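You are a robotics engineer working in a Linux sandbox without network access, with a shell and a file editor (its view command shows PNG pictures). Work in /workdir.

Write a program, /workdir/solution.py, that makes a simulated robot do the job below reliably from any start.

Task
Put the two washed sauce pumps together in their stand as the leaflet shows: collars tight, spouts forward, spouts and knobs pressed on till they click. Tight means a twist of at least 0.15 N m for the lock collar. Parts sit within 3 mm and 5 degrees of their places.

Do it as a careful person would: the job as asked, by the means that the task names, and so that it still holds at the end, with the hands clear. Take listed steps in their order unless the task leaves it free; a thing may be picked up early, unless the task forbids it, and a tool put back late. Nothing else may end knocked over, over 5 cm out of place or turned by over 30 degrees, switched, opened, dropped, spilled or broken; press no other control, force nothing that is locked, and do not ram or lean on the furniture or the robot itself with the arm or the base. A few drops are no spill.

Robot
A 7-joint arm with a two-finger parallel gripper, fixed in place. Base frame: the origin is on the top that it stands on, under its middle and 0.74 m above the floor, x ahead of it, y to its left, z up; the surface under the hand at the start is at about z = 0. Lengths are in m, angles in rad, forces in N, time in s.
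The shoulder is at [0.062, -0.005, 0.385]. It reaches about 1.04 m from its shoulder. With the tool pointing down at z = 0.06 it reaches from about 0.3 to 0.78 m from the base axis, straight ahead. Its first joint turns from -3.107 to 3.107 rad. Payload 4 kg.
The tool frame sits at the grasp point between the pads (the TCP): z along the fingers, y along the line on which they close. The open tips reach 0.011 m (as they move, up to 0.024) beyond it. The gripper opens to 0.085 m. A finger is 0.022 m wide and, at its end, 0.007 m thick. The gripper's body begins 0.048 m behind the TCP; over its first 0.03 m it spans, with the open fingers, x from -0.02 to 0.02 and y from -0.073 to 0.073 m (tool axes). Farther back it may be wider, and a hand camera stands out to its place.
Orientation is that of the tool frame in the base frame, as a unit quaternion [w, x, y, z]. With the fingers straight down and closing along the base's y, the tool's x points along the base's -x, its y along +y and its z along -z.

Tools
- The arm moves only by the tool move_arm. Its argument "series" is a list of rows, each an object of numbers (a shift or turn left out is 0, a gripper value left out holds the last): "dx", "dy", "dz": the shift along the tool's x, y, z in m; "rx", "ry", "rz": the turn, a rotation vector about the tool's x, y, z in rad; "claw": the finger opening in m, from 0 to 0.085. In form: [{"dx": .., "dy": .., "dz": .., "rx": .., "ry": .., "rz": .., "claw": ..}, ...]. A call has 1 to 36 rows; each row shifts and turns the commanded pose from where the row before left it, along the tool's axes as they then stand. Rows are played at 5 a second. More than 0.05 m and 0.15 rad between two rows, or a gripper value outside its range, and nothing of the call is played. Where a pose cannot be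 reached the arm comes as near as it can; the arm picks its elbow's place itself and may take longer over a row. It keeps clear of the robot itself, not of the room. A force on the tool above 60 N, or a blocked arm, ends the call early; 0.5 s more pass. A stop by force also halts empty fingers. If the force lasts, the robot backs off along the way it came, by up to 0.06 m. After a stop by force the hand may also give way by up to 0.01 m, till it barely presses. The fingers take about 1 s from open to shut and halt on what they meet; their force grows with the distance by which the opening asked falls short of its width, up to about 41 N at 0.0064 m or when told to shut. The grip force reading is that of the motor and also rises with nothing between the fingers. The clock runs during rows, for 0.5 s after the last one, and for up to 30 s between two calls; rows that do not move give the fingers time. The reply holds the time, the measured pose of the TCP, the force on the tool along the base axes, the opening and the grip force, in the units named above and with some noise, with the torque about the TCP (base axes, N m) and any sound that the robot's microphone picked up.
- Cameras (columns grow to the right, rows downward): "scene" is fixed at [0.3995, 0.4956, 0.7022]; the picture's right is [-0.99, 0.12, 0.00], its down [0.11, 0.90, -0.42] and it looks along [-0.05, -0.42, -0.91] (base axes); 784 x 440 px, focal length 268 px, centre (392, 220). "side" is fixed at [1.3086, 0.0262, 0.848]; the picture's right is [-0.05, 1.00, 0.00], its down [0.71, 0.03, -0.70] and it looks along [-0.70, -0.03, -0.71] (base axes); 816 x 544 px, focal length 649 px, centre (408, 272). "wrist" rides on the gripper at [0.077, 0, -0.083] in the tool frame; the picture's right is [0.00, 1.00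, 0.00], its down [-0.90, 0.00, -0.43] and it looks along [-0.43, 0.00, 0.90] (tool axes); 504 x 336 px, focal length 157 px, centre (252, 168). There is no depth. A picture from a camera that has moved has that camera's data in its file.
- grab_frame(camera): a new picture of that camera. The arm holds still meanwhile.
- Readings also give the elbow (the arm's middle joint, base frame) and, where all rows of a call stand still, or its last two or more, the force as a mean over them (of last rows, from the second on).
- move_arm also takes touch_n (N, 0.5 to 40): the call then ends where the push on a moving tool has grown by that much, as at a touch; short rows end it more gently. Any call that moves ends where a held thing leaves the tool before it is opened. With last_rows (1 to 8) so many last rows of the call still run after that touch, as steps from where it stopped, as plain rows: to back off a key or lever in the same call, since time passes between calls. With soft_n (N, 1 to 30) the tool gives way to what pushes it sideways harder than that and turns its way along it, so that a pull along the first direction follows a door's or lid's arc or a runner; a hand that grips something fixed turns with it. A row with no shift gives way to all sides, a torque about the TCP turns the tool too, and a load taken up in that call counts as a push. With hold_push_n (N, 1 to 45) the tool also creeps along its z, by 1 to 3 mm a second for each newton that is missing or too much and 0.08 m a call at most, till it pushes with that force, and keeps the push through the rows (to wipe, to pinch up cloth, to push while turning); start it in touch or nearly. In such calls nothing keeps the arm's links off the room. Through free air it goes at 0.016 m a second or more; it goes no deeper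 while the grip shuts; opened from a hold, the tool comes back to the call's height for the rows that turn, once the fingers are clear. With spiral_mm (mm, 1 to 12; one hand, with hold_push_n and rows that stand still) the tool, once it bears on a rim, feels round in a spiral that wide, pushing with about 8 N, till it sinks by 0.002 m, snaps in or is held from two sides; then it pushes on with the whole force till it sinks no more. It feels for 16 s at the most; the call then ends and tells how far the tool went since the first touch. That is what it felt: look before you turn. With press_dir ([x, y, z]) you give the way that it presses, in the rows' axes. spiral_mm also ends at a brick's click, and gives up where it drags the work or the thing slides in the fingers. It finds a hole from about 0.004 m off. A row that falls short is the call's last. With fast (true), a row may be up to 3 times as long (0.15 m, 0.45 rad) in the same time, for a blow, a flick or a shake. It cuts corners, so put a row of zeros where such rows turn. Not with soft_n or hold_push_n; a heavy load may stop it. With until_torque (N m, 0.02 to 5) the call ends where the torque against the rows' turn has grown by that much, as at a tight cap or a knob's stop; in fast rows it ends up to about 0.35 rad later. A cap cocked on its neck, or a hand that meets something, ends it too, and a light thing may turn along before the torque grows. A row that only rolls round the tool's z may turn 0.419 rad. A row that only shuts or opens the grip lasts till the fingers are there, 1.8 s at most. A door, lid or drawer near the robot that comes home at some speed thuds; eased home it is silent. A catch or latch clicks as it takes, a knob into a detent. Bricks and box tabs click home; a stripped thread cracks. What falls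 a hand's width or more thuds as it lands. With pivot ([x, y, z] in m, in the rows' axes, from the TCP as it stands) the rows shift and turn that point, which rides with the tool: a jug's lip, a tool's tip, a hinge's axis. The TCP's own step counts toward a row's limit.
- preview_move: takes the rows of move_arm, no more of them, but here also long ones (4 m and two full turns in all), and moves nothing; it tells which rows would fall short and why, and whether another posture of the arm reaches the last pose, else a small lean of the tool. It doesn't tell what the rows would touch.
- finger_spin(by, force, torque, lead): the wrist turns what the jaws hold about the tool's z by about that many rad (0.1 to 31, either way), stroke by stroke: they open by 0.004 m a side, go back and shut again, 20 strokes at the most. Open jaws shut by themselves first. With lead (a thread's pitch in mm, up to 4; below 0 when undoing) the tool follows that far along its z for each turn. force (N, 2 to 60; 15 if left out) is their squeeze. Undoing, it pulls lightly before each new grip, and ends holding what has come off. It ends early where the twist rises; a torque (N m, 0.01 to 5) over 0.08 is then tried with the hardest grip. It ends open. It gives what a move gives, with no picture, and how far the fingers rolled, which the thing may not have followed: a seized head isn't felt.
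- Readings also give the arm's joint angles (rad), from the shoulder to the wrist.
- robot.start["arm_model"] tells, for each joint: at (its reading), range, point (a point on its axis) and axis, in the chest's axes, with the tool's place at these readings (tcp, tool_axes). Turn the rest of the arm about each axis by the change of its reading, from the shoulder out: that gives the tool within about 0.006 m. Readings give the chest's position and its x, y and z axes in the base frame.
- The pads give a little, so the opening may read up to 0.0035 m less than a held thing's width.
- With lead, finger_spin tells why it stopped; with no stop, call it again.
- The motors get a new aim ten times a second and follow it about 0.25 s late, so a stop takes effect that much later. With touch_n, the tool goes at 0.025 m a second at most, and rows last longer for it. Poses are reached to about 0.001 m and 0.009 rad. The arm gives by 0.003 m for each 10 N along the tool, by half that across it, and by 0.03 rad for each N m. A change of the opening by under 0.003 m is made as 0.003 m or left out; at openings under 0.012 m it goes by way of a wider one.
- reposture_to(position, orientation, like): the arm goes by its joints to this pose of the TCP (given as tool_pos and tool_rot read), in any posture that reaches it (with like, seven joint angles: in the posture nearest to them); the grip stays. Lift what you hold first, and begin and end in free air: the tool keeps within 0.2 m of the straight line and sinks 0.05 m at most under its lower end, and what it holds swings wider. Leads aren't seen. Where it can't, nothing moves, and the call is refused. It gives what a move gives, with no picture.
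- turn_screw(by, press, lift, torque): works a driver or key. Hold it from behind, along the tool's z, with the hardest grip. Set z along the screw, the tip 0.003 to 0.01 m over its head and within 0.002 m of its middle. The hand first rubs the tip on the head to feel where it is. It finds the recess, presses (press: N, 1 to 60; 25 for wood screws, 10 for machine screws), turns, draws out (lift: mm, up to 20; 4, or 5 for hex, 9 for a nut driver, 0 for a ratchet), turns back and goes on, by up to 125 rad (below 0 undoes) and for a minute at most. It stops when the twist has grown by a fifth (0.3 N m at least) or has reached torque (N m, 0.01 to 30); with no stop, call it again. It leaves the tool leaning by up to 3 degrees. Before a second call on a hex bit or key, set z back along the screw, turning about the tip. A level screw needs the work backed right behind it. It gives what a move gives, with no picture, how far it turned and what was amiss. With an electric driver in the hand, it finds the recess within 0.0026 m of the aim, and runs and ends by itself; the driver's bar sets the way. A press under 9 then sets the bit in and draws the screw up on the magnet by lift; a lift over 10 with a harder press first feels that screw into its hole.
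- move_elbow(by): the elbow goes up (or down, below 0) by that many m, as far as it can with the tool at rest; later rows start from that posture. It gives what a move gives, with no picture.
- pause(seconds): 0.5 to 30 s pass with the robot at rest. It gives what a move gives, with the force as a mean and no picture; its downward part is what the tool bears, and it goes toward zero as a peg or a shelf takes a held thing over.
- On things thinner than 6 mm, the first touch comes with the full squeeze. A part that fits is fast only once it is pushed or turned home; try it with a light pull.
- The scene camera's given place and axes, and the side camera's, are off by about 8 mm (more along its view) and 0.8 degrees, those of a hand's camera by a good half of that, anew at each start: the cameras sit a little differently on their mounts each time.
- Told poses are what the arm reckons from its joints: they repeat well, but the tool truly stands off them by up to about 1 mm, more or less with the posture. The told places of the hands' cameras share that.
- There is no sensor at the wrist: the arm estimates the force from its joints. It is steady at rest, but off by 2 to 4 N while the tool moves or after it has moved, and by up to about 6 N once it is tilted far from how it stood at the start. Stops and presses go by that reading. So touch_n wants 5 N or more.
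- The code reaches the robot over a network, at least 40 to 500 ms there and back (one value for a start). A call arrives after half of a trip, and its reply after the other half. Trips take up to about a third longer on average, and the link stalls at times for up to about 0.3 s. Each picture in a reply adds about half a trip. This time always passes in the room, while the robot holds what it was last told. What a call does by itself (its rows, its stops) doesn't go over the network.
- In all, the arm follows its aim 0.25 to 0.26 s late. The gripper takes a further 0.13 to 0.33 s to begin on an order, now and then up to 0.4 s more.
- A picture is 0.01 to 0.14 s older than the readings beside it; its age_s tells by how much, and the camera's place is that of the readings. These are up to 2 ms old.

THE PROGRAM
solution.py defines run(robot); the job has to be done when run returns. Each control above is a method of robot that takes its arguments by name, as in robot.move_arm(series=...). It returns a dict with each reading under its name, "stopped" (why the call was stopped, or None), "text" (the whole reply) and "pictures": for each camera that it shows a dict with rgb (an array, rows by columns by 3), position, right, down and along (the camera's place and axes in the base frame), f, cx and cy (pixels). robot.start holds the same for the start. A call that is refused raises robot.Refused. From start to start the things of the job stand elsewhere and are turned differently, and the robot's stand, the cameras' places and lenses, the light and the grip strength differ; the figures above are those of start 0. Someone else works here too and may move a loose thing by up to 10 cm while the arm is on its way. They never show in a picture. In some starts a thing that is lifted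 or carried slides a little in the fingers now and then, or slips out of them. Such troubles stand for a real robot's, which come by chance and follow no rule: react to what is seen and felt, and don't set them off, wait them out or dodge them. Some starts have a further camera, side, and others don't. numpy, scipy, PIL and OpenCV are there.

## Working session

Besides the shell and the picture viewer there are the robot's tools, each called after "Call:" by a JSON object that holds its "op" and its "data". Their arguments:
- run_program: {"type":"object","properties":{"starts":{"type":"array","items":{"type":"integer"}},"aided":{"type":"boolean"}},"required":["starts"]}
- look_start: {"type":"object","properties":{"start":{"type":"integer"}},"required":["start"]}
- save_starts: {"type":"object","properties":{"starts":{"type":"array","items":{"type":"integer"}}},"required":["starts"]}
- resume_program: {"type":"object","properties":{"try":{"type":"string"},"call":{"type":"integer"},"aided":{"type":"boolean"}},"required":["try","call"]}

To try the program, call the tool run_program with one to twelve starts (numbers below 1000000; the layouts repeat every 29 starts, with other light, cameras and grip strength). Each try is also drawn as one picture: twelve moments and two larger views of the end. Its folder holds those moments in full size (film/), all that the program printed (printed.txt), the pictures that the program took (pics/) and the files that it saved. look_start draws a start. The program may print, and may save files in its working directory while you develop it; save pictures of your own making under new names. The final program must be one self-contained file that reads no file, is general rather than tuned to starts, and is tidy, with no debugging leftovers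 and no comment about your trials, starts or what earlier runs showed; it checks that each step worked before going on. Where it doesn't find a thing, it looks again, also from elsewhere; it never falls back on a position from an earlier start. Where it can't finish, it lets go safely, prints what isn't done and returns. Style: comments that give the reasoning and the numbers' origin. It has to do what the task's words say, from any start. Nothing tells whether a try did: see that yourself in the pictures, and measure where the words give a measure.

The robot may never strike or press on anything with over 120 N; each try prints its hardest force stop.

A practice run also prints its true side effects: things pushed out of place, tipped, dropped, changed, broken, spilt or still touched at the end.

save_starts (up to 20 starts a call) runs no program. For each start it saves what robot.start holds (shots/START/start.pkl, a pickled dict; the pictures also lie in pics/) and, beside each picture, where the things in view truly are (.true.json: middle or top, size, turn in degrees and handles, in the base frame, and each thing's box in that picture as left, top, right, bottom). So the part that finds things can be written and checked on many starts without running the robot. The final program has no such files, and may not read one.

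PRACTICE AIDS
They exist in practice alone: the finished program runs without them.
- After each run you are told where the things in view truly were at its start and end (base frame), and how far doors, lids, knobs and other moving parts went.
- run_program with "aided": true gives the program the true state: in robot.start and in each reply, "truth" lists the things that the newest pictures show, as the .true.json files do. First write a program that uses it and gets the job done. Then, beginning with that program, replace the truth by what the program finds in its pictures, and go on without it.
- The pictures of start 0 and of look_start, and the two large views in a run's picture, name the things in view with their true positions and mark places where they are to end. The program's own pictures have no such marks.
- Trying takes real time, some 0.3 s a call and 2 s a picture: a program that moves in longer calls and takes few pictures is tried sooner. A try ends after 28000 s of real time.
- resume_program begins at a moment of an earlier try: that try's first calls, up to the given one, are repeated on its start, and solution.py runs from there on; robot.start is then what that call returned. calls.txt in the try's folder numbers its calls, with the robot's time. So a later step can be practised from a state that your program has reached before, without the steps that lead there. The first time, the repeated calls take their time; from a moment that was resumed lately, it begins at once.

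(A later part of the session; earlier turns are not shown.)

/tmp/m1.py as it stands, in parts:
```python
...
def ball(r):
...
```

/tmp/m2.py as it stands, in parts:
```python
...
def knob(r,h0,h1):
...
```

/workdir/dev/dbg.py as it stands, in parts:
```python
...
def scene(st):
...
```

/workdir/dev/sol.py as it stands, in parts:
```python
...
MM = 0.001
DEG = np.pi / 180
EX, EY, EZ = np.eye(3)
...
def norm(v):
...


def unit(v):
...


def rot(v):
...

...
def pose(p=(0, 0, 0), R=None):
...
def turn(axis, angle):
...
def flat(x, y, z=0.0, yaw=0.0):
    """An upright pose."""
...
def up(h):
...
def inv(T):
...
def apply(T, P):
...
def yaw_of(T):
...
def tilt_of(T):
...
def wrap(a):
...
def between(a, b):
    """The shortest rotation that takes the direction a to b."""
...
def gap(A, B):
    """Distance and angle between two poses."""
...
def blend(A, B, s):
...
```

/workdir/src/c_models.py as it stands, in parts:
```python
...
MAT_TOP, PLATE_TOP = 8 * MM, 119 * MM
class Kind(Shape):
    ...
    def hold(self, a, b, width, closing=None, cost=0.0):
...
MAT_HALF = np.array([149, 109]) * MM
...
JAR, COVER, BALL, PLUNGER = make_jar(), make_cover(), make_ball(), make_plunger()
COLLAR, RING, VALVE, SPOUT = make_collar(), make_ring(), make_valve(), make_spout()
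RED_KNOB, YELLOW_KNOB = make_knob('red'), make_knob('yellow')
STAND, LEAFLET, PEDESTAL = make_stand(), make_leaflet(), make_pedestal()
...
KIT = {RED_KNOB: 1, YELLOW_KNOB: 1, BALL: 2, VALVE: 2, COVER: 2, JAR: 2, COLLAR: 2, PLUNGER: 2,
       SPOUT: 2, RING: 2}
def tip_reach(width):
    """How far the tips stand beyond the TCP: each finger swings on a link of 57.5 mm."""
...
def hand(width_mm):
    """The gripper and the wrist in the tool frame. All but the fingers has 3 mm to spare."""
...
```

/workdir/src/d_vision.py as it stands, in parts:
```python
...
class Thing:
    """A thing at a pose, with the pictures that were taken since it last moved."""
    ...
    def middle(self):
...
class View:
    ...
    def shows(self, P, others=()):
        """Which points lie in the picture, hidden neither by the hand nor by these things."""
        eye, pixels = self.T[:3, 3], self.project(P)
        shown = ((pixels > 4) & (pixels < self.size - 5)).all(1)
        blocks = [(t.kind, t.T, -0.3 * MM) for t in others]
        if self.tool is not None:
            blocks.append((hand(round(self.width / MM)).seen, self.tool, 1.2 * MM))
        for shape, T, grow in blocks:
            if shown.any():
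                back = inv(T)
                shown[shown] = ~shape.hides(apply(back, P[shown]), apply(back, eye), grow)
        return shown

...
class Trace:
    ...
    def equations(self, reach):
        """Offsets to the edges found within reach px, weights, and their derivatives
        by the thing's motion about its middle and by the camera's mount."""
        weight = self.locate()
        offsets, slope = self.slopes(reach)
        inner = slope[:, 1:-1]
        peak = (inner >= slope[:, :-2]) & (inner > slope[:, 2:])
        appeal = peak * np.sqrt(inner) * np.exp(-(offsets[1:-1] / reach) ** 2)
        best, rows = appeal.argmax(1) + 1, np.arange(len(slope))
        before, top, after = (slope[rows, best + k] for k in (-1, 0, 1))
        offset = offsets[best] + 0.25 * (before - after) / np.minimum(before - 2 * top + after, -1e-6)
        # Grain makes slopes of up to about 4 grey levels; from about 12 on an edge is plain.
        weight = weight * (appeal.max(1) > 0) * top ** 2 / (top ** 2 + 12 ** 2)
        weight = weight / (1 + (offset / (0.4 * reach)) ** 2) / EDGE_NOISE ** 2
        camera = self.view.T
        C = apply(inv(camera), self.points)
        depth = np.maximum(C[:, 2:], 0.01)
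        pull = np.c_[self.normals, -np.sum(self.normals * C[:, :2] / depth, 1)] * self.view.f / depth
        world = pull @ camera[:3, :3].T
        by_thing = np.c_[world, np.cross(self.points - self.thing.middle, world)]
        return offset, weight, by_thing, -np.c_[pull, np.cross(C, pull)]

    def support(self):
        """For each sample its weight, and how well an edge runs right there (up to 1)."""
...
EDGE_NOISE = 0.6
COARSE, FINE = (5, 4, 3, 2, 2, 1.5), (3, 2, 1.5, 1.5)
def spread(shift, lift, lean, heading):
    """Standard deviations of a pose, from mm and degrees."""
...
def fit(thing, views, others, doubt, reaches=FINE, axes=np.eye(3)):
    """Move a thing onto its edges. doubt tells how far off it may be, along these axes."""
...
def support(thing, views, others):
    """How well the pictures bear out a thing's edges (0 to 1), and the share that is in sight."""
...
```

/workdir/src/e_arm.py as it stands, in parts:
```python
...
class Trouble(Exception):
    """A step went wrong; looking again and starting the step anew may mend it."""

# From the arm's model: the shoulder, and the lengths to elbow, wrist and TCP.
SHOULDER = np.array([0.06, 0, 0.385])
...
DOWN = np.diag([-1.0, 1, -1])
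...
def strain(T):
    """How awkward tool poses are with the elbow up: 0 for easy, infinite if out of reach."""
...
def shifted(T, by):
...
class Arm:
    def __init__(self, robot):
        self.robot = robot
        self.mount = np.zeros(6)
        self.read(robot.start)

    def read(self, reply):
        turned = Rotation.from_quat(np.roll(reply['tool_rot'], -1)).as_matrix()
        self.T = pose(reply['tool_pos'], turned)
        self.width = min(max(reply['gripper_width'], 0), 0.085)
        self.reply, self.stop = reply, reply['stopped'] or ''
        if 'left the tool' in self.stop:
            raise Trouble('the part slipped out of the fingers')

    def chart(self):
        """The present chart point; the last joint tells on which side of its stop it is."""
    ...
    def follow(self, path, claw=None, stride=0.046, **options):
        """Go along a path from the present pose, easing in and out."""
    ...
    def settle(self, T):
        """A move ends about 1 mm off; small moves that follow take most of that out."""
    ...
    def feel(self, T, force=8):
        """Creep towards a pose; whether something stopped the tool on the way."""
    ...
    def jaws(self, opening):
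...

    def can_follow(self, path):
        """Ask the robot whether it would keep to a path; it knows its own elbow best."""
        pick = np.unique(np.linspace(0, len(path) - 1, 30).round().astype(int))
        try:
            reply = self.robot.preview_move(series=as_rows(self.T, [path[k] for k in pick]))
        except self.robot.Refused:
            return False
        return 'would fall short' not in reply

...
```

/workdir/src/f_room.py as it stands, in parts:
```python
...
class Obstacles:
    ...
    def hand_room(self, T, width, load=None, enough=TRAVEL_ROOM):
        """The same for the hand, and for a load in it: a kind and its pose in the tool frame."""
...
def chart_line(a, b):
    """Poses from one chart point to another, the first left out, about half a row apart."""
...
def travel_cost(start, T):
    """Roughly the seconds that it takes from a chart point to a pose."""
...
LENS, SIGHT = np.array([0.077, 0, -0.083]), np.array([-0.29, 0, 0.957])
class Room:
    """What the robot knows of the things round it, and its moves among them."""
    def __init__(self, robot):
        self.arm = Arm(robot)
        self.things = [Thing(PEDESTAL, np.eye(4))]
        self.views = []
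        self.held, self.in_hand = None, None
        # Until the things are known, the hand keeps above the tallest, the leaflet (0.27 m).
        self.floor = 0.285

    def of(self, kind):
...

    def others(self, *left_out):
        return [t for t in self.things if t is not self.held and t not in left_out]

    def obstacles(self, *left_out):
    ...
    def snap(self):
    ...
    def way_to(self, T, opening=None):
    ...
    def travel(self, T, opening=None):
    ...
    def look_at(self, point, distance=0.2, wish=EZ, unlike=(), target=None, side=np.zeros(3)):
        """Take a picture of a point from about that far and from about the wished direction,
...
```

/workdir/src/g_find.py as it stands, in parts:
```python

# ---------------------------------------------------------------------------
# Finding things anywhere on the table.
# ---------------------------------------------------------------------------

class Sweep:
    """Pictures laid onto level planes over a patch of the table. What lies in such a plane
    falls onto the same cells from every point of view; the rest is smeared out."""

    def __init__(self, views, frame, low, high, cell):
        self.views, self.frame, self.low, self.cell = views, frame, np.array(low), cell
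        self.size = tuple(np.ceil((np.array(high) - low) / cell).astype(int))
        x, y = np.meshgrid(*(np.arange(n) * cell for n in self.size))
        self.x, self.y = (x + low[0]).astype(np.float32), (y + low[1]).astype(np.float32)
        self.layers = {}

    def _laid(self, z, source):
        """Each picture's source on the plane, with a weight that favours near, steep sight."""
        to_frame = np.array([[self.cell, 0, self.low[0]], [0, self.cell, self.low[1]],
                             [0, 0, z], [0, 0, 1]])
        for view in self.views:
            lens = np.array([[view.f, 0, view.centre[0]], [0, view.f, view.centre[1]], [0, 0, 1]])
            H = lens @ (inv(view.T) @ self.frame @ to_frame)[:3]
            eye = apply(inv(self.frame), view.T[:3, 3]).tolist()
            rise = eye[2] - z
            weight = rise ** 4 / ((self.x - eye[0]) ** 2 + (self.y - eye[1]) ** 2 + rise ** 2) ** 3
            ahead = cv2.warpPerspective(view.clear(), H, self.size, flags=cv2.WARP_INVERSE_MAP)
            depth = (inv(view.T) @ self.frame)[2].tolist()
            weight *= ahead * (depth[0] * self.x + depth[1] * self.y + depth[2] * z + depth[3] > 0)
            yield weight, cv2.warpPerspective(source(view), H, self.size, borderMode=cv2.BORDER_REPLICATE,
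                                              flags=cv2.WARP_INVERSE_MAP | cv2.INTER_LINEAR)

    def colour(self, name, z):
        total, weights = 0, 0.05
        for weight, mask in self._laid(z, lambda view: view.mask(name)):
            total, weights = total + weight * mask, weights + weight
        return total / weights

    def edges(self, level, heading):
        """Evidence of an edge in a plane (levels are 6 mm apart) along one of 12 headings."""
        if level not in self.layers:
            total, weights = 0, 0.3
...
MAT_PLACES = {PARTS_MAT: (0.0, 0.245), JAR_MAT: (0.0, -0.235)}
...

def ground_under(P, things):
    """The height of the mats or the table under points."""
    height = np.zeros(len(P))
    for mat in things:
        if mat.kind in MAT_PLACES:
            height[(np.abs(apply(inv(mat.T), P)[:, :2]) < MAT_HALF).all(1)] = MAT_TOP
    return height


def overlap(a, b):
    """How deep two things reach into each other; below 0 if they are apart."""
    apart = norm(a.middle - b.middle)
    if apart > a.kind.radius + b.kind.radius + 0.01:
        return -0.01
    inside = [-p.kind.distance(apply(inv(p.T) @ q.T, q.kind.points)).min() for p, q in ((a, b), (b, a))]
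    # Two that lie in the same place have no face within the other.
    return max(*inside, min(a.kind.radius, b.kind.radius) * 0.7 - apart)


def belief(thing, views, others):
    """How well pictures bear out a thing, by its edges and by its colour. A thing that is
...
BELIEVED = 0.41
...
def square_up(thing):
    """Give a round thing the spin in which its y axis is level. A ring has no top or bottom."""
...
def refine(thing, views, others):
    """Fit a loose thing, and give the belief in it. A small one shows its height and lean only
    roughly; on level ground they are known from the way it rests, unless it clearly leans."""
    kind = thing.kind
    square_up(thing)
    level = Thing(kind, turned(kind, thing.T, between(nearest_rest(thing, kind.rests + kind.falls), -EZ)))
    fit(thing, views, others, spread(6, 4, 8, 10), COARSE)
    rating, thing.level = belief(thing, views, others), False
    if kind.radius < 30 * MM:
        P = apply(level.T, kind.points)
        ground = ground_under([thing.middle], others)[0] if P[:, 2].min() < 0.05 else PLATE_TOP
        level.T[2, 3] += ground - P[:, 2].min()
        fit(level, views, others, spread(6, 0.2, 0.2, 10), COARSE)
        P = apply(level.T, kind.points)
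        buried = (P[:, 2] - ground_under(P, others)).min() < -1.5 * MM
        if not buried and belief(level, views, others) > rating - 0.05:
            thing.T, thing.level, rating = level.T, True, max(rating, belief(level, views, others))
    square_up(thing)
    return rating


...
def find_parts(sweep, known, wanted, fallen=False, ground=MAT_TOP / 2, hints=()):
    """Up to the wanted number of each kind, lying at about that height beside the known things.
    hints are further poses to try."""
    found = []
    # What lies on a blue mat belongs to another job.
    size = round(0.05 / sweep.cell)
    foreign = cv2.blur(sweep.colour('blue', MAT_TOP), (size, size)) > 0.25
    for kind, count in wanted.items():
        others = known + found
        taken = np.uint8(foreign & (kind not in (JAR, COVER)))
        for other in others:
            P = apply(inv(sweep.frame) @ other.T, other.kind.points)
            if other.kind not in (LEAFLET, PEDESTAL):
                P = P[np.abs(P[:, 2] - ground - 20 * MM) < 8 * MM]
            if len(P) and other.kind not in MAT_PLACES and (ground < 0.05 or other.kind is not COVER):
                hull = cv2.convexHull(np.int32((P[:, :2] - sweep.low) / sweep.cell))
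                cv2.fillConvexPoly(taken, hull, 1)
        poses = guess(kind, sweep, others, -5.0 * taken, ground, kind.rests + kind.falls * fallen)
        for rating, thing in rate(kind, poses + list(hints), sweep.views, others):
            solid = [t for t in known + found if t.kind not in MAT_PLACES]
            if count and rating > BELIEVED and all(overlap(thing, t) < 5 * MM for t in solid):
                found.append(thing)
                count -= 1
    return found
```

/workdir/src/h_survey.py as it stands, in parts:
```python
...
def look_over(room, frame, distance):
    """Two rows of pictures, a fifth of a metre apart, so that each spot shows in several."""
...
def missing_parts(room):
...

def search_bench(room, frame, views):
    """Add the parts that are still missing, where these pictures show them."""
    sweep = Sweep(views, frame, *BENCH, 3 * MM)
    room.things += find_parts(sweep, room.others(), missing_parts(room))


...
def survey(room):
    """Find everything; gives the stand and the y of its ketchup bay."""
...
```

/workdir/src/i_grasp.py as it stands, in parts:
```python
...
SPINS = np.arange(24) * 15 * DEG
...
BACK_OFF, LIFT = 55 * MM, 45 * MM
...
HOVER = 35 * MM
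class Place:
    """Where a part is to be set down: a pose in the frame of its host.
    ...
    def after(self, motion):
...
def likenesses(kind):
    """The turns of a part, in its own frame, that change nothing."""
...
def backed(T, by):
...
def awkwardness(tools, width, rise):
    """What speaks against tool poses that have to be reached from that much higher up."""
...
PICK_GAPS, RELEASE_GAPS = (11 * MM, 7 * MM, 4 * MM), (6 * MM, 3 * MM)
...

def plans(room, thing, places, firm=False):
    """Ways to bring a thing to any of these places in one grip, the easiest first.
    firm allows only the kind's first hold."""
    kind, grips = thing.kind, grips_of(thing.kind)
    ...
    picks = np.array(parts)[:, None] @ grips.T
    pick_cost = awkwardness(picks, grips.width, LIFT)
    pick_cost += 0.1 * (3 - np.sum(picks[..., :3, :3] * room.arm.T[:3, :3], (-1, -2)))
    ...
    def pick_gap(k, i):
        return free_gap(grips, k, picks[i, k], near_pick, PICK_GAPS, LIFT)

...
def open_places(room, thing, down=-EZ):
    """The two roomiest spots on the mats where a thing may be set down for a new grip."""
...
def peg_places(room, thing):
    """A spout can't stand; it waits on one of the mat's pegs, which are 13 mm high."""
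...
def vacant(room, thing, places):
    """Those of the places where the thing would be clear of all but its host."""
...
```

View /tmp/a.png

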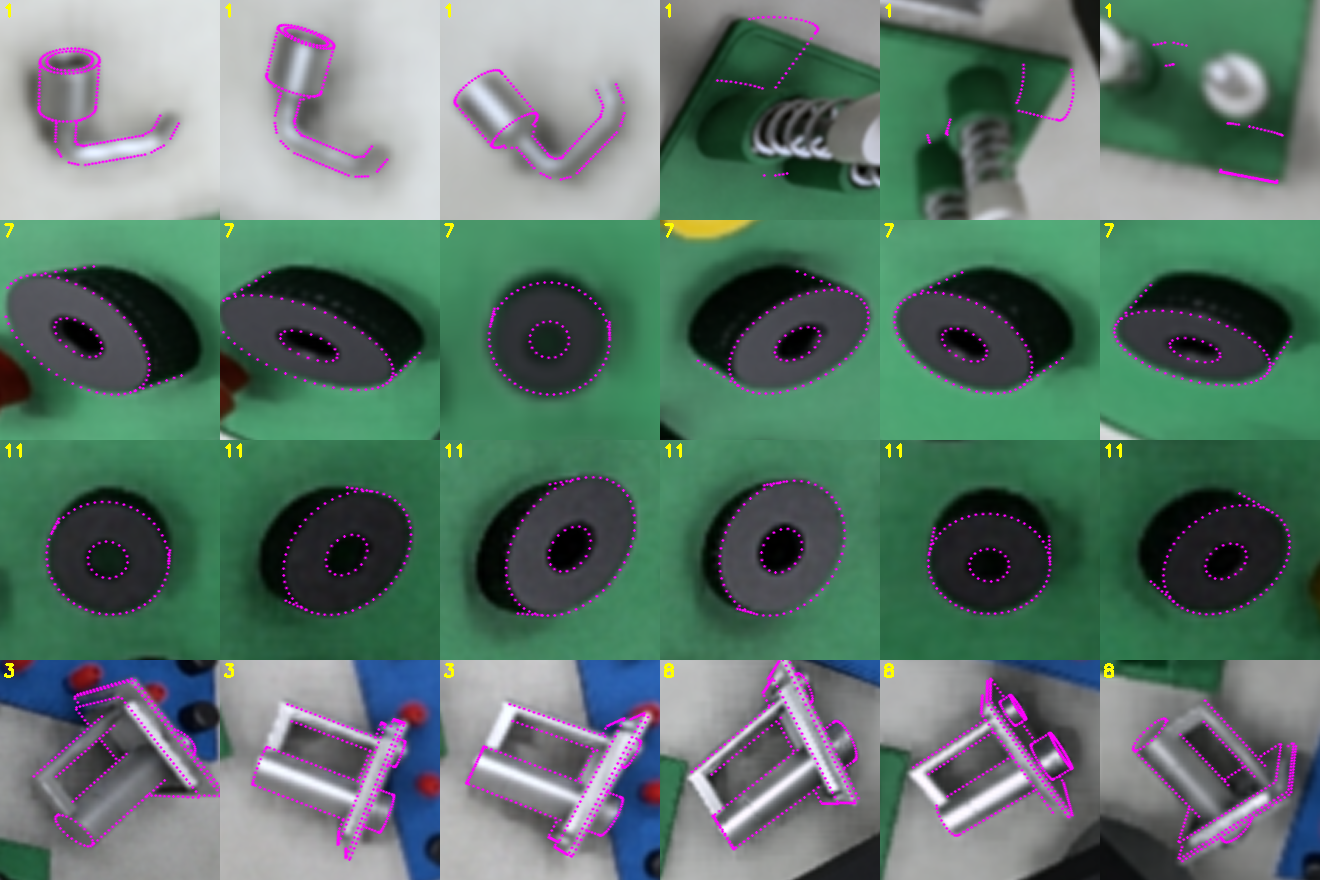

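```bash
cd /workdir && python3 - <<'E'
s=open('src/d_vision.py').read()
s=s.replace("""        blocks = [(t.kind, t.T, -0.3 * MM) for t in others]
""","""        # A mat counts as thinner than it is, lest it hide the foot of what stands on it.
        blocks = [(t.kind, t.T, -3 * MM if t.kind.colour == 'green' else -0.3 * MM) for t in others]
""")
s=s.replace("""        weight = weight / (1 + (offset / (0.4 * reach)) ** 2) / EDGE_NOISE ** 2
""","""        weight = weight / (1 + (offset / (0.4 * reach)) ** 2)
        # The samples of one picture share much of their error: they are worth 20 at the most.
        weight = weight / (1 + weight.sum() / 20) / EDGE_NOISE ** 2
""")
open('src/d_vision.py','w').write(s)

s=open('src/g_find.py').read()
s=s.replace("spread(6, 0.2, 0.2, 10)","spread(6, 0.1, 0.1, 10)")
s=s.replace("""        P = apply(level.T, kind.points)
        buried = (P[:, 2] - ground_under(P, others)).min() < -1.5 * MM
        if not buried and belief(level, views, others) > rating - 0.05:
""","""        if float_of(level, others) > -1.5 * MM and belief(level, views, others) > rating - 0.05:
""")
s=s.replace('''def overlap(a, b):''','''def float_of(thing, others):
    """How far a thing is above the table and the mats; below 0 if it reaches into them."""
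    P = apply(thing.T, thing.kind.points)
    inner = [Thing(t.kind, t.T @ pose(R=np.diag([0.98, 0.98, 1]))) for t in others if t.kind in MAT_PLACES]
    return (P[:, 2] - ground_under(P, inner)).min()


def overlap(a, b):''')
# the inset is done with a margin instead of a scaled pose
s=s.replace('''    inner = [Thing(t.kind, t.T @ pose(R=np.diag([0.98, 0.98, 1]))) for t in others if t.kind in MAT_PLACES]
    return (P[:, 2] - ground_under(P, inner)).min()
''','''    return (P[:, 2] - ground_under(P, others, 2.5 * MM)).min()
''')
s=s.replace('''def ground_under(P, things):
    """The height of the mats or the table under points."""''','''def ground_under(P, things, margin=0.0):
    """The height of the table under points, or of a mat if they are that far within its edge."""''')
s=s.replace("< MAT_HALF).all(1)] = MAT_TOP","< MAT_HALF - margin).all(1)] = MAT_TOP")
s=s.replace("""            if count and rating > BELIEVED and all(overlap(thing, t) < 5 * MM for t in solid):
""","""            if (count and rating > BELIEVED and all(overlap(thing, t) < 5 * MM for t in solid)
                    and -7 * MM < float_of(thing, others) < ground + 8 * MM):
""")
open('src/g_find.py','w').write(s)

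s=open('src/e_arm.py').read()
s=s.replace("""        self.mount = np.zeros(6)
        self.read(robot.start)
""","""        self.mount = np.zeros(6)
        self.clicked = False
        self.read(robot.start)
""")
s=s.replace("""        if 'left the tool' in self.stop:
            raise Trouble('the part slipped out of the fingers')
""","""        self.clicked |= any(sound in str(reply.get('heard')) for sound in ('snap', 'click'))
        if 'left the tool' in self.stop:
            raise Slipped('the part slipped out of the fingers')
""")
s=s.replace('''# From the arm's model''','''class Slipped(Trouble):
    """The part has left the hand."""


# From the arm's model''')
s=s.replace('''    def can_follow(self, path):''','''    def press(self, forces):
        """Push straight down, harder each time, until something clicks; then ease off."""
        idle = self.reply['force'][2]
        down = [float(v) for v in self.T[:3, :3].T @ -EZ]
        for force in forces:
            if self.clicked:
                break
            if force <= 45:
                self.read(self.robot.move_arm(series=[{'dz': 0.0}] * 9, hold_push_n=force, press_dir=down))
            else:
                # Beyond what the robot holds by itself: the arm gives by 0.3 mm or more a newton.
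                lacking = force - (self.reply['force'][2] - idle)
                self.play([shifted(self.T, -EZ * np.clip(lacking, 0, 12) * 0.3 * MM)] * 4)
        for _ in range(4):
            load = self.reply['force'][2] - idle
            if load > 7:
                self.play([shifted(self.T, EZ * load * 0.25 * MM)])

    def can_follow(self, path):''')
open('src/e_arm.py','w').write(s)

open('src/j_handle.py','w').write('''

# ---------------------------------------------------------------------------
# Finding a part again, taking it and setting it down.
# ---------------------------------------------------------------------------

def look_twice(room, point, distance, target=None):
    """Two near pictures from different directions, which tell heights too."""
    views = [room.look_at(point, distance, target=target)]
    with contextlib.suppress(Trouble):
        views.append(room.look_at(point, distance, unlike=views, target=target))
    return views


def find_near(room, kind, point, views, reach, left_out=None):
    """A thing of that kind within reach of a point, on the table or on a pump's plate, or None."""
    frame = room.of(STAND)[0].T
    centre = apply(inv(frame), point)[:2]
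    sweep = Sweep(views, frame, centre - reach, centre + reach, 2 * MM)
    hints = [left_out.T] if left_out else []
    grounds = [MAT_TOP / 2]
    if kind.radius < 60 * MM and any(t.mounted and norm(t.middle - point) < 0.2 for t in room.of(COVER)):
        grounds.insert(0 if point[2] > 0.1 and left_out else 1, PLATE_TOP)
    for ground in grounds:
        for thing in find_parts(sweep, room.others(left_out), {kind: 1}, True, ground, hints):
            return thing
    return None


def inspect(room, thing):
    """Measure a loose thing from near by. Someone may have moved it, or one of its neighbours,
    by up to 0.1 m; it is then found again or given up as lost."""
    for _ in range(3):
        point = thing.middle
        views = look_twice(room, point, 0.15 + 0.9 * thing.kind.radius, thing)
        seen = find_near(room, thing.kind, point, views, 0.025, thing)
        seen = seen or find_near(room, thing.kind, point, views, 0.14, thing)
        if seen is None:
            room.lose(thing)
            raise Trouble(f'the {thing.kind.name} is no longer where it was')
        thing.T, thing.level, thing.views = seen.T, seen.level, views
        for other in room.others(thing):
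            if other.kind in KIT and not other.mounted and norm(other.middle - point) < 0.22:
                edges, share = support(other, views, room.others())
                if share > 0.7 and edges < 0.15:
                    other.T = (find_near(room, other.kind, other.middle, views, 0.14, other) or other).T
        if norm(thing.middle - point) < 0.04:
            return


def hunt(room, kind):
    """Look for a missing part: round the place where one was lost, then over the whole bench."""
    if kind in room.lost:
        point = room.lost.pop(kind) * (1, 1, 0)
        views = []
        for wish in (EZ, EZ + 0.7 * EY, EZ - 0.7 * EY, EZ + 0.7 * EX):
            with contextlib.suppress(Trouble):
                views.append(room.look_at(point, 0.3, room.of(STAND)[0].T[:3, :3] @ wish, views))
        thing = views and find_near(room, kind, point, views, 0.22)
        if thing:
            room.things.append(thing)
            return
    for distance in (0.3, 0.39):
        frame = room.of(STAND)[0].T
        search_bench(room, frame, look_over(room, frame, distance), True)
        if room.loose(kind):
            return
    raise Trouble(f'no {kind.name} was found')


def reach_for(room, choices):
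    """Go to just before the first of these plans' grips that the arm can get to."""
    for plan in itertools.islice(choices, 12):
        way = room.way_to(backed(plan.tool, BACK_OFF), plan.opening)
        if way and room.arm.can_follow(way + [plan.tool, shifted(plan.tool, EZ * LIFT)]):
            room.arm.follow(way, plan.opening)
            return plan
    return None


def close_on(room, tool, width):
    """Go the last stretch to a grip, wary of a touch, and shut the fingers on that width."""
    arm = room.arm
    # The force reading wanders by 4 N in motion, so 11 N is a sure touch.
    touched = arm.feel(tool, 11)
    if not touched:
        arm.settle(tool)
        opening = arm.width
        arm.jaws(0)
        if abs(arm.width - width) < 3.5 * MM and arm.width > MM:
            return
        arm.jaws(opening)
    arm.follow([backed(tool, BACK_OFF)], stride=0.02)
    raise Trouble('the hand met something on its way in' if touched else 'the fingers missed the part')


def take(room, thing, plan):
    """From just before the grip: check the part once more, grip it and lift it."""
    arm, others = room.arm, room.others(thing)
    view = room.snap()
    thing.T = plan.part
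    fit(thing, thing.views + [view] * 2, others, spread(2, 0.1, 0.1, 3) if thing.level else spread(2, 1, 2, 3))
    edges, share = support(thing, [view], others)
    if (share > 0.4 and edges < 0.18) or gap(thing.T, plan.part)[0] > 6 * MM:
        raise Trouble(f'the {thing.kind.name} was moved')
    close_on(room, thing.T @ inv(plan.part) @ plan.tool, plan.hold[2])
    # The pads have drawn the hold's line into their middle plane.
    room.held, room.in_hand, room.hold = thing, inv(arm.T) @ thing.T, plan.hold
    a, b = apply(room.in_hand, plan.hold[:2])
    room.in_hand = pose((a + b) / 2 * (1, 0, 1), between(unit(b - a), unit((b - a) * (1, 0, 1)))) \\
        @ pose(-(a + b) / 2) @ room.in_hand
    room.origin = arm.T
    arm.follow([shifted(arm.T, EZ * LIFT)], stride=0.02)


def measure_in_hand(room, view):
    """The part can only have slid along the pads and turned between them."""
    kind, others, axes = room.held.kind, room.others(), view.tool[:3, :3]
    doubt = np.array([2 * MM, 0.7 * MM, 0.7 * MM, 0.7 * DEG, 3 * DEG, 0.7 * DEG])
    if room.hold[3] is None and kind.turns:
        # Held by a round section, it may also have turned about that.
        doubt[3:] = np.maximum(doubt[3:], 5 * DEG * np.abs(room.in_hand[:3, 2]))
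    start = view.held.T

    def tried(T, scale):
        view.held.T = T
        fit(view.held, [view], others, doubt * (scale, 1, scale, 1, scale, 1), COARSE, axes)
        return support(view.held, [view], others)[0], view.held.T

    rating, T = tried(start, 1)
    if rating < 0.45:
        # It may have slid down, or swung about the pads.
        grip = view.tool @ up(tip_reach(room.hold[2]) - 8 * MM)
        for slide, swing in itertools.product((0, 4 * MM, 9 * MM), (0, 9 * DEG, -9 * DEG)):
            other, at = tried(shifted(grip @ turn(EY, swing) @ inv(grip) @ start, -EZ * slide), 3)
            if other - 0.05 > rating:
                rating, T = other - 0.05, at
    view.held.T = room.held.T = T
    room.in_hand = inv(view.tool) @ T


def take_aim(room, place):
    """From above a place, measure the part and its host in one picture, so that the errors of
    camera and arm cancel. Gives the tool's poses where the two first meet and at the end."""
    view = room.snap()
    measure_in_hand(room, view)
    goal = place.T
    if place.play:
        host = Thing(place.host.kind, place.host.T)
        fit(host, [view], room.others(place.host), spread(1.2, 0.4, 0.1, 0.7))
        goal = host.T @ place.offset
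    mouth = shifted(goal, EZ * place.entry)
    if place.guide:
        rod = Thing(place.guide.kind, goal @ inv(place.T) @ place.guide.T)
        fit(rod, [view], room.others(place.guide), spread(0.5, 0.1, 0.4, 1))
        mouth[:2, 3] = apply(rod.T, EZ * rod.kind.points[:, 2].max())[:2]
    return mouth @ inv(room.in_hand), goal @ inv(room.in_hand)


def work_in(room, place, mouth, seat):
    """Lower the part to its seat. Where it stands on a rim, feel round for the way in: first
    along the camera's line of sight, where the aim is least sure. Gives how far it is still up."""
    arm = room.arm
    top, bottom = mouth[2, 3], seat[2, 3]

    def on_line(height, aside):
        T = blend(seat, mouth, np.clip((height - bottom) / max(top - bottom, MM), 0, 1))
        T[2, 3] = height
        return shifted(T, aside)

    def sink(height, aside):
        arm.settle(on_line(height, aside))
        # 4 mm beyond the seat is enough to make a touch of 7 N.
        arm.feel(on_line(bottom - 4 * MM * (room.held.kind is not BALL), aside), 7)
        return arm.T[2, 3]

    sight = unit((arm.T[:3, :3] @ -LENS) * (1, 1, 0))
    pattern = [np.zeros(3)] + [rot(angle * DEG * EZ) @ sight * ring * 1.3 * place.play for ring, angle in (
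        (1, 0), (1, 180), (1, 90), (1, 270), (2, 0), (2, 180), (1.5, 45), (1.5, 225), (1.5, 135), (1.5, 315))]
    centre, height = np.zeros(3), sink(top + 3 * MM, np.zeros(3))
    steps = pattern[1:]
    # After a touch the hand gives way by up to 2 mm; the lowest rim stands 7 mm above its seat.
    while place.play and height > bottom + 4.2 * MM and steps:
        aside = centre + steps.pop(0)
        arm.play([shifted(arm.T, EZ * 2.5 * MM)])
        reached = sink(height + 2.5 * MM, aside)
        if reached < height - 3.5 * MM:
            centre, height, steps = aside, reached, pattern[1:]
    return arm.T[2, 3] - bottom


def let_go(room, opening):
    arm = room.arm
    thing, room.held = room.held, None
    thing.T = arm.T @ room.in_hand
    arm.jaws(opening)
    arm.follow([backed(arm.T, BACK_OFF)], stride=0.02)


def set_down(room, place, opening, forces=()):
    """Carry the held part to a place and set it down there; push it home with these forces."""
    arm, kind = room.arm, room.held.kind
    for _ in range(3):
        room.travel(shifted(place.T, EZ * (place.entry + HOVER)) @ inv(room.in_hand))
        mouth, seat = take_aim(room, place)
        if gap(arm.T, shifted(mouth, EZ * HOVER))[1] > 2 * DEG:
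            # The part hangs askew. Set it straight, and measure again from there.
            arm.follow([shifted(mouth, EZ * HOVER)])
            mouth, seat = take_aim(room, place)
        if abs(arm.width - room.hold[2]) > 4 * MM:
            raise Slipped('the fingers no longer hold the part')
        arm.clicked = False
        arm.follow([shifted(mouth, EZ * 3 * MM)], stride=0.02)
        short = work_in(room, place, mouth, seat)
        # A part that is well on its rod can't fall off, and finds the rest of the way when let go.
        if short < 4.2 * MM or not place.play or (place.guide and short < place.entry - 35 * MM):
            if forces:
                arm.press(forces)
            let_go(room, opening)
            return
        arm.follow([shifted(arm.T, EZ * (place.entry + HOVER - short))], stride=0.02)
    raise Trouble(f'the {kind.name} would not go in')


def put_aside(room):
    """Free the hand safely: set the part back where it was taken."""
    arm = room.arm
    room.travel(shifted(room.origin, EZ * LIFT))
    arm.feel(shifted(room.origin, -EZ * 2 * MM), 7)
    let_go(room, min(room.hold[2] + 12 * MM, 0.085))
''')

s=open('src/f_room.py').read()
s=s.replace("""        self.held, self.in_hand = None, None
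""","""        # The part in the hand, its pose there, the hold on it, and the tool's pose when it was taken.
        self.held = self.in_hand = self.hold = self.origin = None
        self.lost = {}
""")
s=s.replace("""    def others(self, *left_out):""","""    def loose(self, kind):
        return [t for t in self.of(kind) if not t.mounted]

    def lose(self, thing):
        self.things.remove(thing)
        self.lost[thing.kind] = thing.middle

    def others(self, *left_out):""")
open('src/f_room.py','w').write(s)
s=open('src/h_survey.py').read()
s=s.replace("def search_bench(room, frame, views):","def search_bench(room, frame, views, fallen=False):")
s=s.replace("find_parts(sweep, room.others(), missing_parts(room))","find_parts(sweep, room.others(), missing_parts(room), fallen)")
open('src/h_survey.py','w').write(s)

open('src/k_job.py','w').write('''

# ---------------------------------------------------------------------------
# The job, in the leaflet's order.
# ---------------------------------------------------------------------------

NECK, NIPPLE = -17, 32
# How each part sits, in mm in the frame of the cover: x, the height of its foot, from how far
# above that it can touch what is there already, and its play to each side.
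FITTINGS = {
    JAR: (0, -18, 39, 2.5),
    COVER: (0, 0, 90, 1.5),
    # No finger fits into the bore: the ball is let go in its mouth, and runs down to its seat.
    BALL: (NECK, 108, 2, 3.0),
    PLUNGER: (NECK, 28, 82, 0.8),
    COLLAR: (NECK, 101, 64, 1.0),
    RING: (NECK, 115, 50, 0.8),
    RED_KNOB: (NECK, 157, 8, 0.8),
    YELLOW_KNOB: (NECK, 157, 8, 0.8),
    VALVE: (NIPPLE, 94, 8, 1.0),
    SPOUT: (NIPPLE, 95, 21, 0.8),
}
ON_THE_ROD = (COLLAR, RING, RED_KNOB, YELLOW_KNOB)
# The collar goes down by this much on its thread, whose pitch is 2.5 mm.
THREAD = 4 * MM
# Push fits take up to 45 N. The robot stops by itself at 60 N.
PUSHES = (32, 45, 52)
# A grip that costs more than this is left for two easier ones, with a rest in between.
TOO_AWKWARD = 11


class Pump:
    """One bay of the stand, and the parts that are mounted in it."""

    def __init__(self, room, stand, y, knob):
        self.room, self.stand, self.knob = room, stand, knob
        self.bay = flat(0, y, 8 * MM)
        self.parts, self.offsets, self.done = {}, {}, set()

    def place(self, kind):
        x, z, entry, play = np.array(FITTINGS[kind]) * MM
        if kind is JAR:
            return Place(self.stand, self.bay, entry, play)
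        if kind is COVER:
            jar = self.parts[JAR]
            forward = np.pi * (jar.T[:3, 0] @ self.stand.T[:3, 0] < 0)
            return Place(jar, flat(0, 0, -FITTINGS[JAR][1] * MM, forward), entry, play)
        return Place(self.parts[COVER], flat(x, 0, z), entry, play,
                     self.parts[PLUNGER] if kind in ON_THE_ROD else None)

    def measure(self):
        """Look at the pump after it was touched, which may have shifted it in its bay."""
        room = self.room
        views = [room.snap()]
        point = apply(self.stand.T @ self.bay, EZ * 0.12)
        with contextlib.suppress(Trouble):
            views.append(room.look_at(point, 0.19, self.stand.T[:3, :3] @ (EZ + 0.5 * EX), views,
                                      self.parts.get(COVER)))
        base = self.parts.get(COVER) or self.parts.get(JAR)
        if base:
            fit(base, views, room.others(), spread(3, 0.5, 0.2, 3), COARSE)
        for kind, offset in self.offsets.items():
            self.parts[kind].T = base.T @ offset
        if PLUNGER in self.parts:
            fit(self.parts[PLUNGER], views, room.others(), spread(0.4, 0.3, 0.7, 1))
        return views

    def accept(self, thing, offset):
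        thing.mounted, self.parts[thing.kind] = True, thing
        if thing.kind is COVER:
            self.offsets[JAR] = inv(thing.T) @ self.parts[JAR].T
        elif thing.kind is not JAR:
            self.offsets[thing.kind] = offset
            thing.T = self.parts[COVER].T @ offset

    def bring(self, kind):
        """Take a loose part of that kind to its place; by way of a rest if no one grip does it."""
        room, place = self.room, self.place(kind)
        if not room.loose(kind):
            hunt(room, kind)
        thing = min(room.loose(kind), key=lambda t: t.failures + norm(t.middle - place.T[:3, 3]))
        thing.failures += 1
        for _ in range(4):
            inspect(room, thing)
            direct = plans(room, thing, [place], firm=kind is SPOUT)
            first = next(direct, None)
            choices = [itertools.chain([first], direct)] if first else []
            by_rest = self.resting_plans(thing, place)
            choices.insert(1 if first and first.cost < TOO_AWKWARD else 0, by_rest)
            plan = next(filter(None, (reach_for(room, some) for some in choices)), None)
            if plan is None:
                raise Trouble(f'no grip on the {kind.name} was found')
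            take(room, thing, plan)
            there = plan.place.host is place.host and gap(plan.place.T, place.T)[0] < MM
            there = there and (kind is not SPOUT or (plan.hold is kind.holds[0]
                                                     and gap(plan.place.T, place.T)[1] < DEG))
            set_down(room, plan.place, plan.release, PUSHES if there and kind is SPOUT else ())
            if there:
                return thing
            thing.failures = 0
        raise Trouble(f'the {kind.name} could not be turned the right way up')

    def resting_plans(self, thing, place):
        """Ways to a rest from which the part is easier to take: upright if it can be."""
        room, kind = self.room, thing.kind
        if kind is SPOUT:
            askew = vacant(room, thing, [place.after(turn(EZ, spin)) for spin in SPINS])
            yield from itertools.islice(plans(room, thing, askew + peg_places(room, thing)), 8)
        for down in kind.rests + kind.falls:
            places = open_places(room, thing, down)
            if places:
                yield from itertools.islice(plans(room, thing, places), 4)

    def mount(self, kind):
        """Put a part in its place, and see that it is there."""
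        room, place = self.room, self.place(kind)
        thing = self.bring(kind)
        if kind is BALL:
            return self.check_ball(thing)
        clicked = room.arm.clicked
        views = self.measure()
        others = room.others(thing)
        fit(thing, views, others, spread(2, 3, 2, 3), COARSE)
        likely = min((place.T @ like for like in likenesses(kind)), key=lambda T: gap(T, thing.T)[1])
        off, askew = norm(thing.middle - apply(likely, kind.middle)), gap(thing.T, likely)[1]
        seen = belief(thing, views, others) > 0.25
        # Small parts show their lean poorly, but can't lean much without standing high.
        if not clicked and not (seen and off < 4 * MM and askew < max(4 * DEG, 4 * MM / kind.radius)):
            if not seen:
                room.lose(thing)
            raise Trouble(f'the {kind.name} does not sit in its place')
        self.accept(thing, place.offset)
        if kind is SPOUT and clicked:
            self.done.add('spout pressed on')
        if kind is self.knob and clicked:
            self.done.add('knob pressed on')

    def check_ball(self, ball):
        """The ball is in if it isn't seen anywhere round the pump."""
        room = self.room
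        room.things.remove(ball)
        views = self.measure()
        stray = find_near(room, BALL, ball.middle, views, 0.16)
        if stray and norm((stray.middle - ball.middle)[:2]) > 10 * MM:
            room.things.append(stray)
            raise Trouble('the ball missed the bore')
        room.things.append(ball)
        self.accept(ball, flat(NECK * MM, 0, 4 * MM))

    def come_over(self, height, opening):
        """Go to just above an upright pose on the pump's axis, with the fingers' tips at that
        height in the cover's frame; gives the pose."""
        room = self.room
        point = apply(self.parts[COVER].T, (NECK * MM, 0, height))
        tools = [pose(point, rot(spin * EZ) @ DOWN) for spin in SPINS]
        start = room.arm.chart()
        for tool in sorted(tools, key=lambda T: strain(T) + 0.3 * travel_cost(start, T))[:8]:
            way = room.way_to(backed(tool, BACK_OFF), opening)
            if way and room.arm.can_follow(way + [tool]):
                room.arm.follow(way, opening)
                return tool
        raise Trouble('the hand could not get over the pump')

    def collar_height(self, views):
        """How far the collar stands above where it is tight."""
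        collar, cover = self.parts[COLLAR], self.parts[COVER]
        fit(collar, views, self.room.others(), spread(0.5, 3, 0.5, 1), COARSE)
        return (inv(cover.T) @ collar.T)[2, 3] - FITTINGS[COLLAR][1] * MM + THREAD

    def tighten(self):
        """Screw the collar down with twice the twist that counts as tight."""
        room, arm, width = self.room, self.room.arm, COLLAR.holds[0][2]
        # The tips stay 5 mm above the collar's foot, and so clear of the nipple as they go round.
        tool = self.come_over(self.offsets[COLLAR][2, 3] + 5 * MM + tip_reach(width), width + 16 * MM)
        close_on(room, tool, width)
        for _ in range(2):
            arm.read(arm.robot.finger_spin(by=15, force=20, torque=0.35, lead=2.5))
            if arm.stop:
                break
        tight = 'rose to the torque' in arm.stop
        left_at = arm.T
        arm.follow([backed(arm.T, BACK_OFF + 0.01)], stride=0.02)
        high = self.collar_height(self.measure())
        self.offsets[COLLAR] = flat(NECK * MM, 0, FITTINGS[COLLAR][1] * MM - THREAD + max(high, 0) * (high > 2 * MM))
        if tight and high > 2 * MM:
            # It has jammed before its seat: back it off by a turn, to start the thread anew.
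            close_on(room, self.come_over((inv(self.parts[COVER].T) @ left_at)[2, 3], width + 16 * MM), width)
            arm.read(arm.robot.finger_spin(by=-6, force=30, lead=-2.5))
            arm.jaws(width + 16 * MM)
            arm.follow([backed(arm.T, BACK_OFF + 0.01)], stride=0.02)
        if not tight or high > 2 * MM:
            raise Trouble('the collar is not tight on its seat')

    def centre(self):
        """Screwing and pressing drag the pump about in its bay. Slide it back to the middle."""
        room, arm, cover = self.room, self.room.arm, self.parts[COVER]
        home = Place(self.stand, self.bay @ up(-FITTINGS[JAR][1] * MM))
        for _ in range(2):
            goal = shifted(home.T, EZ * (cover.T[2, 3] - home.T[2, 3]))
            if norm((goal - cover.T)[:2, 3]) < 1.5 * MM and abs(wrap(yaw_of(goal) - yaw_of(cover.T))) < 2 * DEG:
                return
            plan = reach_for(room, plans(room, cover, [Place(cover, np.eye(4), -HOVER)], firm=True, lift=0))
            if plan is None:
                return
            close_on(room, plan.tool, plan.hold[2])
            motion = flat(*goal[:3, 3], yaw_of(goal)) @ inv(flat(*cover.T[:3, 3], yaw_of(cover.T)))
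            target = motion @ plan.tool
            # The jar lags by its play under the cover: go a little beyond, and come back.
            beyond = shifted(target, unit((goal - cover.T)[:3, 3]) * 0.7 * MM)
            arm.play([blend(arm.T, beyond, 0.5), beyond, beyond, target])
            arm.settle(target)
            arm.jaws(plan.opening)
            arm.follow([backed(arm.T, BACK_OFF)], stride=0.02)
            cover.T = goal
            self.measure()

    def press_knob(self):
        """The knob takes more force than the pads hold by friction, so the shut tips push it."""
        arm = self.room.arm
        top = self.offsets[self.knob][2, 3] + self.knob.points[:, 2].max()
        tool = self.come_over(top + tip_reach(0), 0.0)
        arm.clicked = False
        arm.follow([backed(tool, 8 * MM)], stride=0.02)
        arm.settle(backed(tool, 5 * MM))
        if arm.feel(backed(tool, -6 * MM), 7):
            arm.press(PUSHES)
        arm.follow([backed(tool, BACK_OFF)], stride=0.02)
        if not arm.clicked:
            raise Trouble('the knob did not click')

    def press_spout(self):
        """For a spout that did not click when it was put on: grip it again, and push."""
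        room, spout = self.room, self.parts[SPOUT]
        plan = reach_for(room, plans(room, spout, [Place(spout, np.eye(4), -HOVER)], firm=True, lift=0))
        if plan is None:
            raise Trouble('no grip on the spout was found')
        close_on(room, plan.tool, plan.hold[2])
        room.arm.clicked = False
        room.arm.press(PUSHES)
        room.arm.jaws(plan.opening)
        room.arm.follow([backed(room.arm.T, BACK_OFF)], stride=0.02)
        if not room.arm.clicked:
            raise Trouble('the spout did not click')

    def steps(self):
        """The leaflet's pictures 2 to 10, each as named steps."""
        def mounting(kind):
            return f'{kind.name} in place', functools.partial(self.mount, kind)

        return [[mounting(JAR)], [mounting(COVER)], [mounting(BALL)], [mounting(PLUNGER)],
                [mounting(COLLAR), ('collar tight', self.tighten), ('centred', self.centre)],
                [mounting(RING)], [mounting(self.knob), ('knob pressed on', self.press_knob)],
                [mounting(VALVE)], [mounting(SPOUT), ('spout pressed on', self.press_spout)],
                [('centred at the end', self.centre)]]


def recover(room, trouble):
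    """Leave the hand empty, and out from between things."""
    arm = room.arm
    if room.held and not isinstance(trouble, Slipped):
        try:
            put_aside(room)
        except Trouble as more:
            trouble = more
    if room.held and not isinstance(trouble, Slipped):
        # No way back: lower it to whatever is beneath.
        with contextlib.suppress(Trouble):
            arm.feel(shifted(arm.T, -EZ * arm.T[2, 3]), 7)
    if room.held:
        thing, room.held = room.held, None
        thing.T = arm.T @ room.in_hand
        room.lose(thing)
        arm.jaws(min(room.hold[2] + 12 * MM, 0.085))
    with contextlib.suppress(Trouble):
        for _ in range(4):
            if room.obstacles().hand_room(arm.T, arm.width) < 10 * MM:
                arm.follow([backed(arm.T, 0.03)], stride=0.02)


def persevere(room, action, tries):
    """Carry out a step, and after trouble start it anew. Gives the last trouble if it never worked."""
    for _ in range(tries):
        try:
            action()
            return None
        except (Trouble, room.arm.robot.Refused) as trouble:
            print(f'trying again: {trouble}')
            recover(room, trouble)
            last = trouble
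    return last


def assemble(room, pumps):
    """Do each picture of the leaflet for both pumps. Gives what is left undone."""
    steps = [(pump, *step) for picture in zip(*(pump.steps() for pump in pumps))
             for pump, some in zip(pumps, picture) for step in some]
    for number, (pump, name, action) in enumerate(steps):
        trouble = None if name in pump.done else persevere(room, action, 7)
        if trouble:
            return [f'{name} ({pump.knob.name} pump)' for pump, name, _ in steps[number:]], trouble
        pump.done.add(name)
    return [], None


def run(robot):
    room = Room(robot)
    try:
        stand, ketchup = survey(room)
        undone, trouble = assemble(room, [Pump(room, stand, ketchup, RED_KNOB),
                                          Pump(room, stand, -ketchup, YELLOW_KNOB)])
    except (Trouble, robot.Refused) as stopped_by:
        undone, trouble = ['all steps'], stopped_by
    with contextlib.suppress(Trouble, robot.Refused):
        room.arm.follow(chart_line(room.arm.chart(), np.r_[room.arm.chart()[:2], 0.36, room.arm.chart()[3:]]), 0.085)
    if undone:
        print(f'Stopped, as {trouble}. Not done: {", ".join(undone)}.')
    else:
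        print('Both pumps are assembled.')
''')
s=open('src/i_grasp.py').read()
s=s.replace('''def plans(room, thing, places, firm=False):
    """Ways to bring a thing to any of these places in one grip, the easiest first.
    firm allows only the kind's first hold."""''','''def plans(room, thing, places, firm=False, lift=LIFT):
    """Ways to lift a thing and bring it to any of these places in one grip, the easiest first.
    firm allows only the kind's first hold."""''')
s=s.replace("awkwardness(picks, grips.width, LIFT)","awkwardness(picks, grips.width, lift)").replace("near_pick, PICK_GAPS, LIFT)","near_pick, PICK_GAPS, lift)")
open('src/i_grasp.py','w').write(s)
E
python3 build.py; cd dev; cat > t8.py <<'E'
from dbg import *
import time,sys,types
def fake(st):
    room=Room.__new__(Room); room.things=scene(st); room.held=None; room.floor=0; room.views=[]
    room.arm=types.SimpleNamespace(T=pose((0.45,0,0.3),rot(np.pi*EZ)@DOWN),width=0.085)
    return room
def desc(p): 
    h=[h is p.hold for h in p.kind.holds].index(True)
    return '%.1f h%d %d/%d g%d/%d'%(p.cost,h,np.arccos(-p.tool[2,2])/DEG+.5,np.arccos(-(p.place.T@inv(p.part)@p.tool)[2,2])/DEG+.5,round((p.opening-p.hold[2])*500),round((p.release-p.hold[2])*500))
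for st in map(int,sys.argv[1:]):
    room=fake(st); stand=room.things[0]; out=[]
    for t in room.things: square_up(t) if t.kind in KIT else 0
    pumps=[Pump(room,stand,-0.0488,RED_KNOB),Pump(room,stand,0.0488,YELLOW_KNOB)]; T0=time.time()
    for kind0 in (JAR,COVER,BALL,PLUNGER,COLLAR,RING,None,VALVE,SPOUT):
        for pump in pumps:
            kind=kind0 or pump.knob; place=pump.place(kind)
            if not room.loose(kind): out.append('no '+kind.name); continue
            thing=min(room.loose(kind),key=lambda t:norm(t.middle-place.T[:3,3])); o=''; t0=time.time(); where=np.round(apply(inv(stand.T),thing.middle)[:2]*100).astype(int); tl=tilt_of(thing.T)/DEG
            p=next(plans(room,thing,[place],firm=kind is SPOUT),None)
            if p: p.kind=kind
            if p is None or p.cost>6:
                o=' %s %s t%d: %s'%(kind.name,where,tl,desc(p) if p else None)
            if p is None or p.cost>TOO_AWKWARD:
                q=next(pump.resting_plans(thing,place),None)
                if q:
                    q.kind=kind; thing.T=q.place.T; p=next(plans(room,thing,[place],firm=kind is SPOUT),None)
                    if p: p.kind=kind
                    o+=' -> %s %s -> %s'%(q.place.host.kind.name,desc(q),desc(p) if p else 'NONE')
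                else: o+=' -> NO REST'
            if o: out.append(o+' %.0fs'%(time.time()-t0))
            thing.T=place.T; pump.accept(thing,place.offset if kind is not BALL else flat(-0.017,0,0.004))
    print(st,'%.0fs'%(time.time()-T0),'\n   '.join(out))
E
(OMP_NUM_THREADS=1 python3 t6.py /tmp/s1.pkl 1 3 4 5 7 8 10 > /tmp/o1 2>&1 &  OMP_NUM_THREADS=1 python3 t6.py /tmp/s2.pkl 11 0 2 6 9 12 23 > /tmp/o2 2>&1; wait); cat /tmp/o1 /tmp/o2 | sed -E 's/\| (spout|plunger) [5-9][0-9][^|]*//g; s/dm.*\] +\|/|/' | cut -c1-200; python3 -c "
import pickle;pickle.dump({**pickle.load(open('/tmp/s1.pkl','rb')),**pickle.load(open('/tmp/s2.pkl','rb'))},open('scenes.pkl','wb'))"; timeout 250 python3 t8.py 4 3
```

```text
1 18 [] | spout 43 [ 2.  0. -0.] down [ 0.03 -0.98  0.21]
3 18 ['spout'] | spout 49 None down [-0.08 -0.96  0.27]
4 18 ['ball'] | ball 65 [ 0. -0. -1.] down [-0. -0. -1.]
5 18 [] | plunger 46 [ 2.  1. -2.] down [ 0.02 -0.   -1.  ] 
7 18 [] | plunger 48 [ 0. -0. -5.] down [ 0.05 -0.   -1.  ] 
8 18 [] | plunger 46 [-1. -1. -3.] down [ 0.04 -0.   -1.  ] 
10 18 [] | ring 51 [ 0.  1. -0.] down [ 1. -0. -0.]
11 18 ['spout'] | collar 69 [ 1.  1. -1.] down [ 0.03 -0.    1.  ] 
0 18 [] | spout 48 None down [ 0.11 -0.98  0.18]
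2 18 [] | spout 47 [-1.  1. -1.] down [-0.03 -0.97  0.24]
6 18 [] | ring 59 [-0. -3. -1.] down [ 0.53 -0.   -0.85]
9 18 [] | ring 59 [ 1.  2. -0.] down [ 0.39 -0.   -0.92]
12 17 ['spout'] | spout 49 None down [ 0.03 -0.02 -1.  ]
23 18 [] dm [ 1.9 -0.5 -0.3] yaw -90.3 err [-1.6  1.5 -0.2] [0.6 0.3 1.2]  /workdir/dev/t8.py:9: RuntimeWarning: invalid value encountered in arccos
  return '%.1f h%d %d/%d g%d/%d'%(p.cost,h,np.arccos(-p.tool[2,2])/DEG+.5,np.arccos(-(p.place.T@inv(p.part)@p.tool)[2,2])/DEG+.5,round((p.opening-p.hold[2])*500),round((p.release-p.hold[2])*500))
Traceback (most recent call last):
  File "/workdir/dev/t8.py", line 28, in <module>
    o+=' -> %s %s -> %s'%(q.place.host.kind.name,desc(q),desc(p) if p else 'NONE')
                                                 ~~~~^^^
  File "/workdir/dev/t8.py", line 9, in desc
    return '%.1f h%d %d/%d g%d/%d'%(p.cost,h,np.arccos(-p.tool[2,2])/DEG+.5,np.arccos(-(p.place.T@inv(p.part)@p.tool)[2,2])/DEG+.5,round((p.opening-p.hold[2])*500),round((p.release-p.hold[2])*500))
           ~~~~~~~~~~~~~~~~~~~~~~~^~~~~~~~~~~~~~~~~~~~~~~~~~~~~~~~~~~~~~~~~~~~~~~~~~~~~~~~~~~~~~~~~~~~~~~~~~~~~~~~~~~~~~~~~~~~~~~~~~~~~~~~~~~~~~~~~~~~~~~~~~~~~~~~~~~~~~~~~~~~~~~~~~~~~~~~~~~~~~~~~~~
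ValueError: cannot convert float NaN to integer
```

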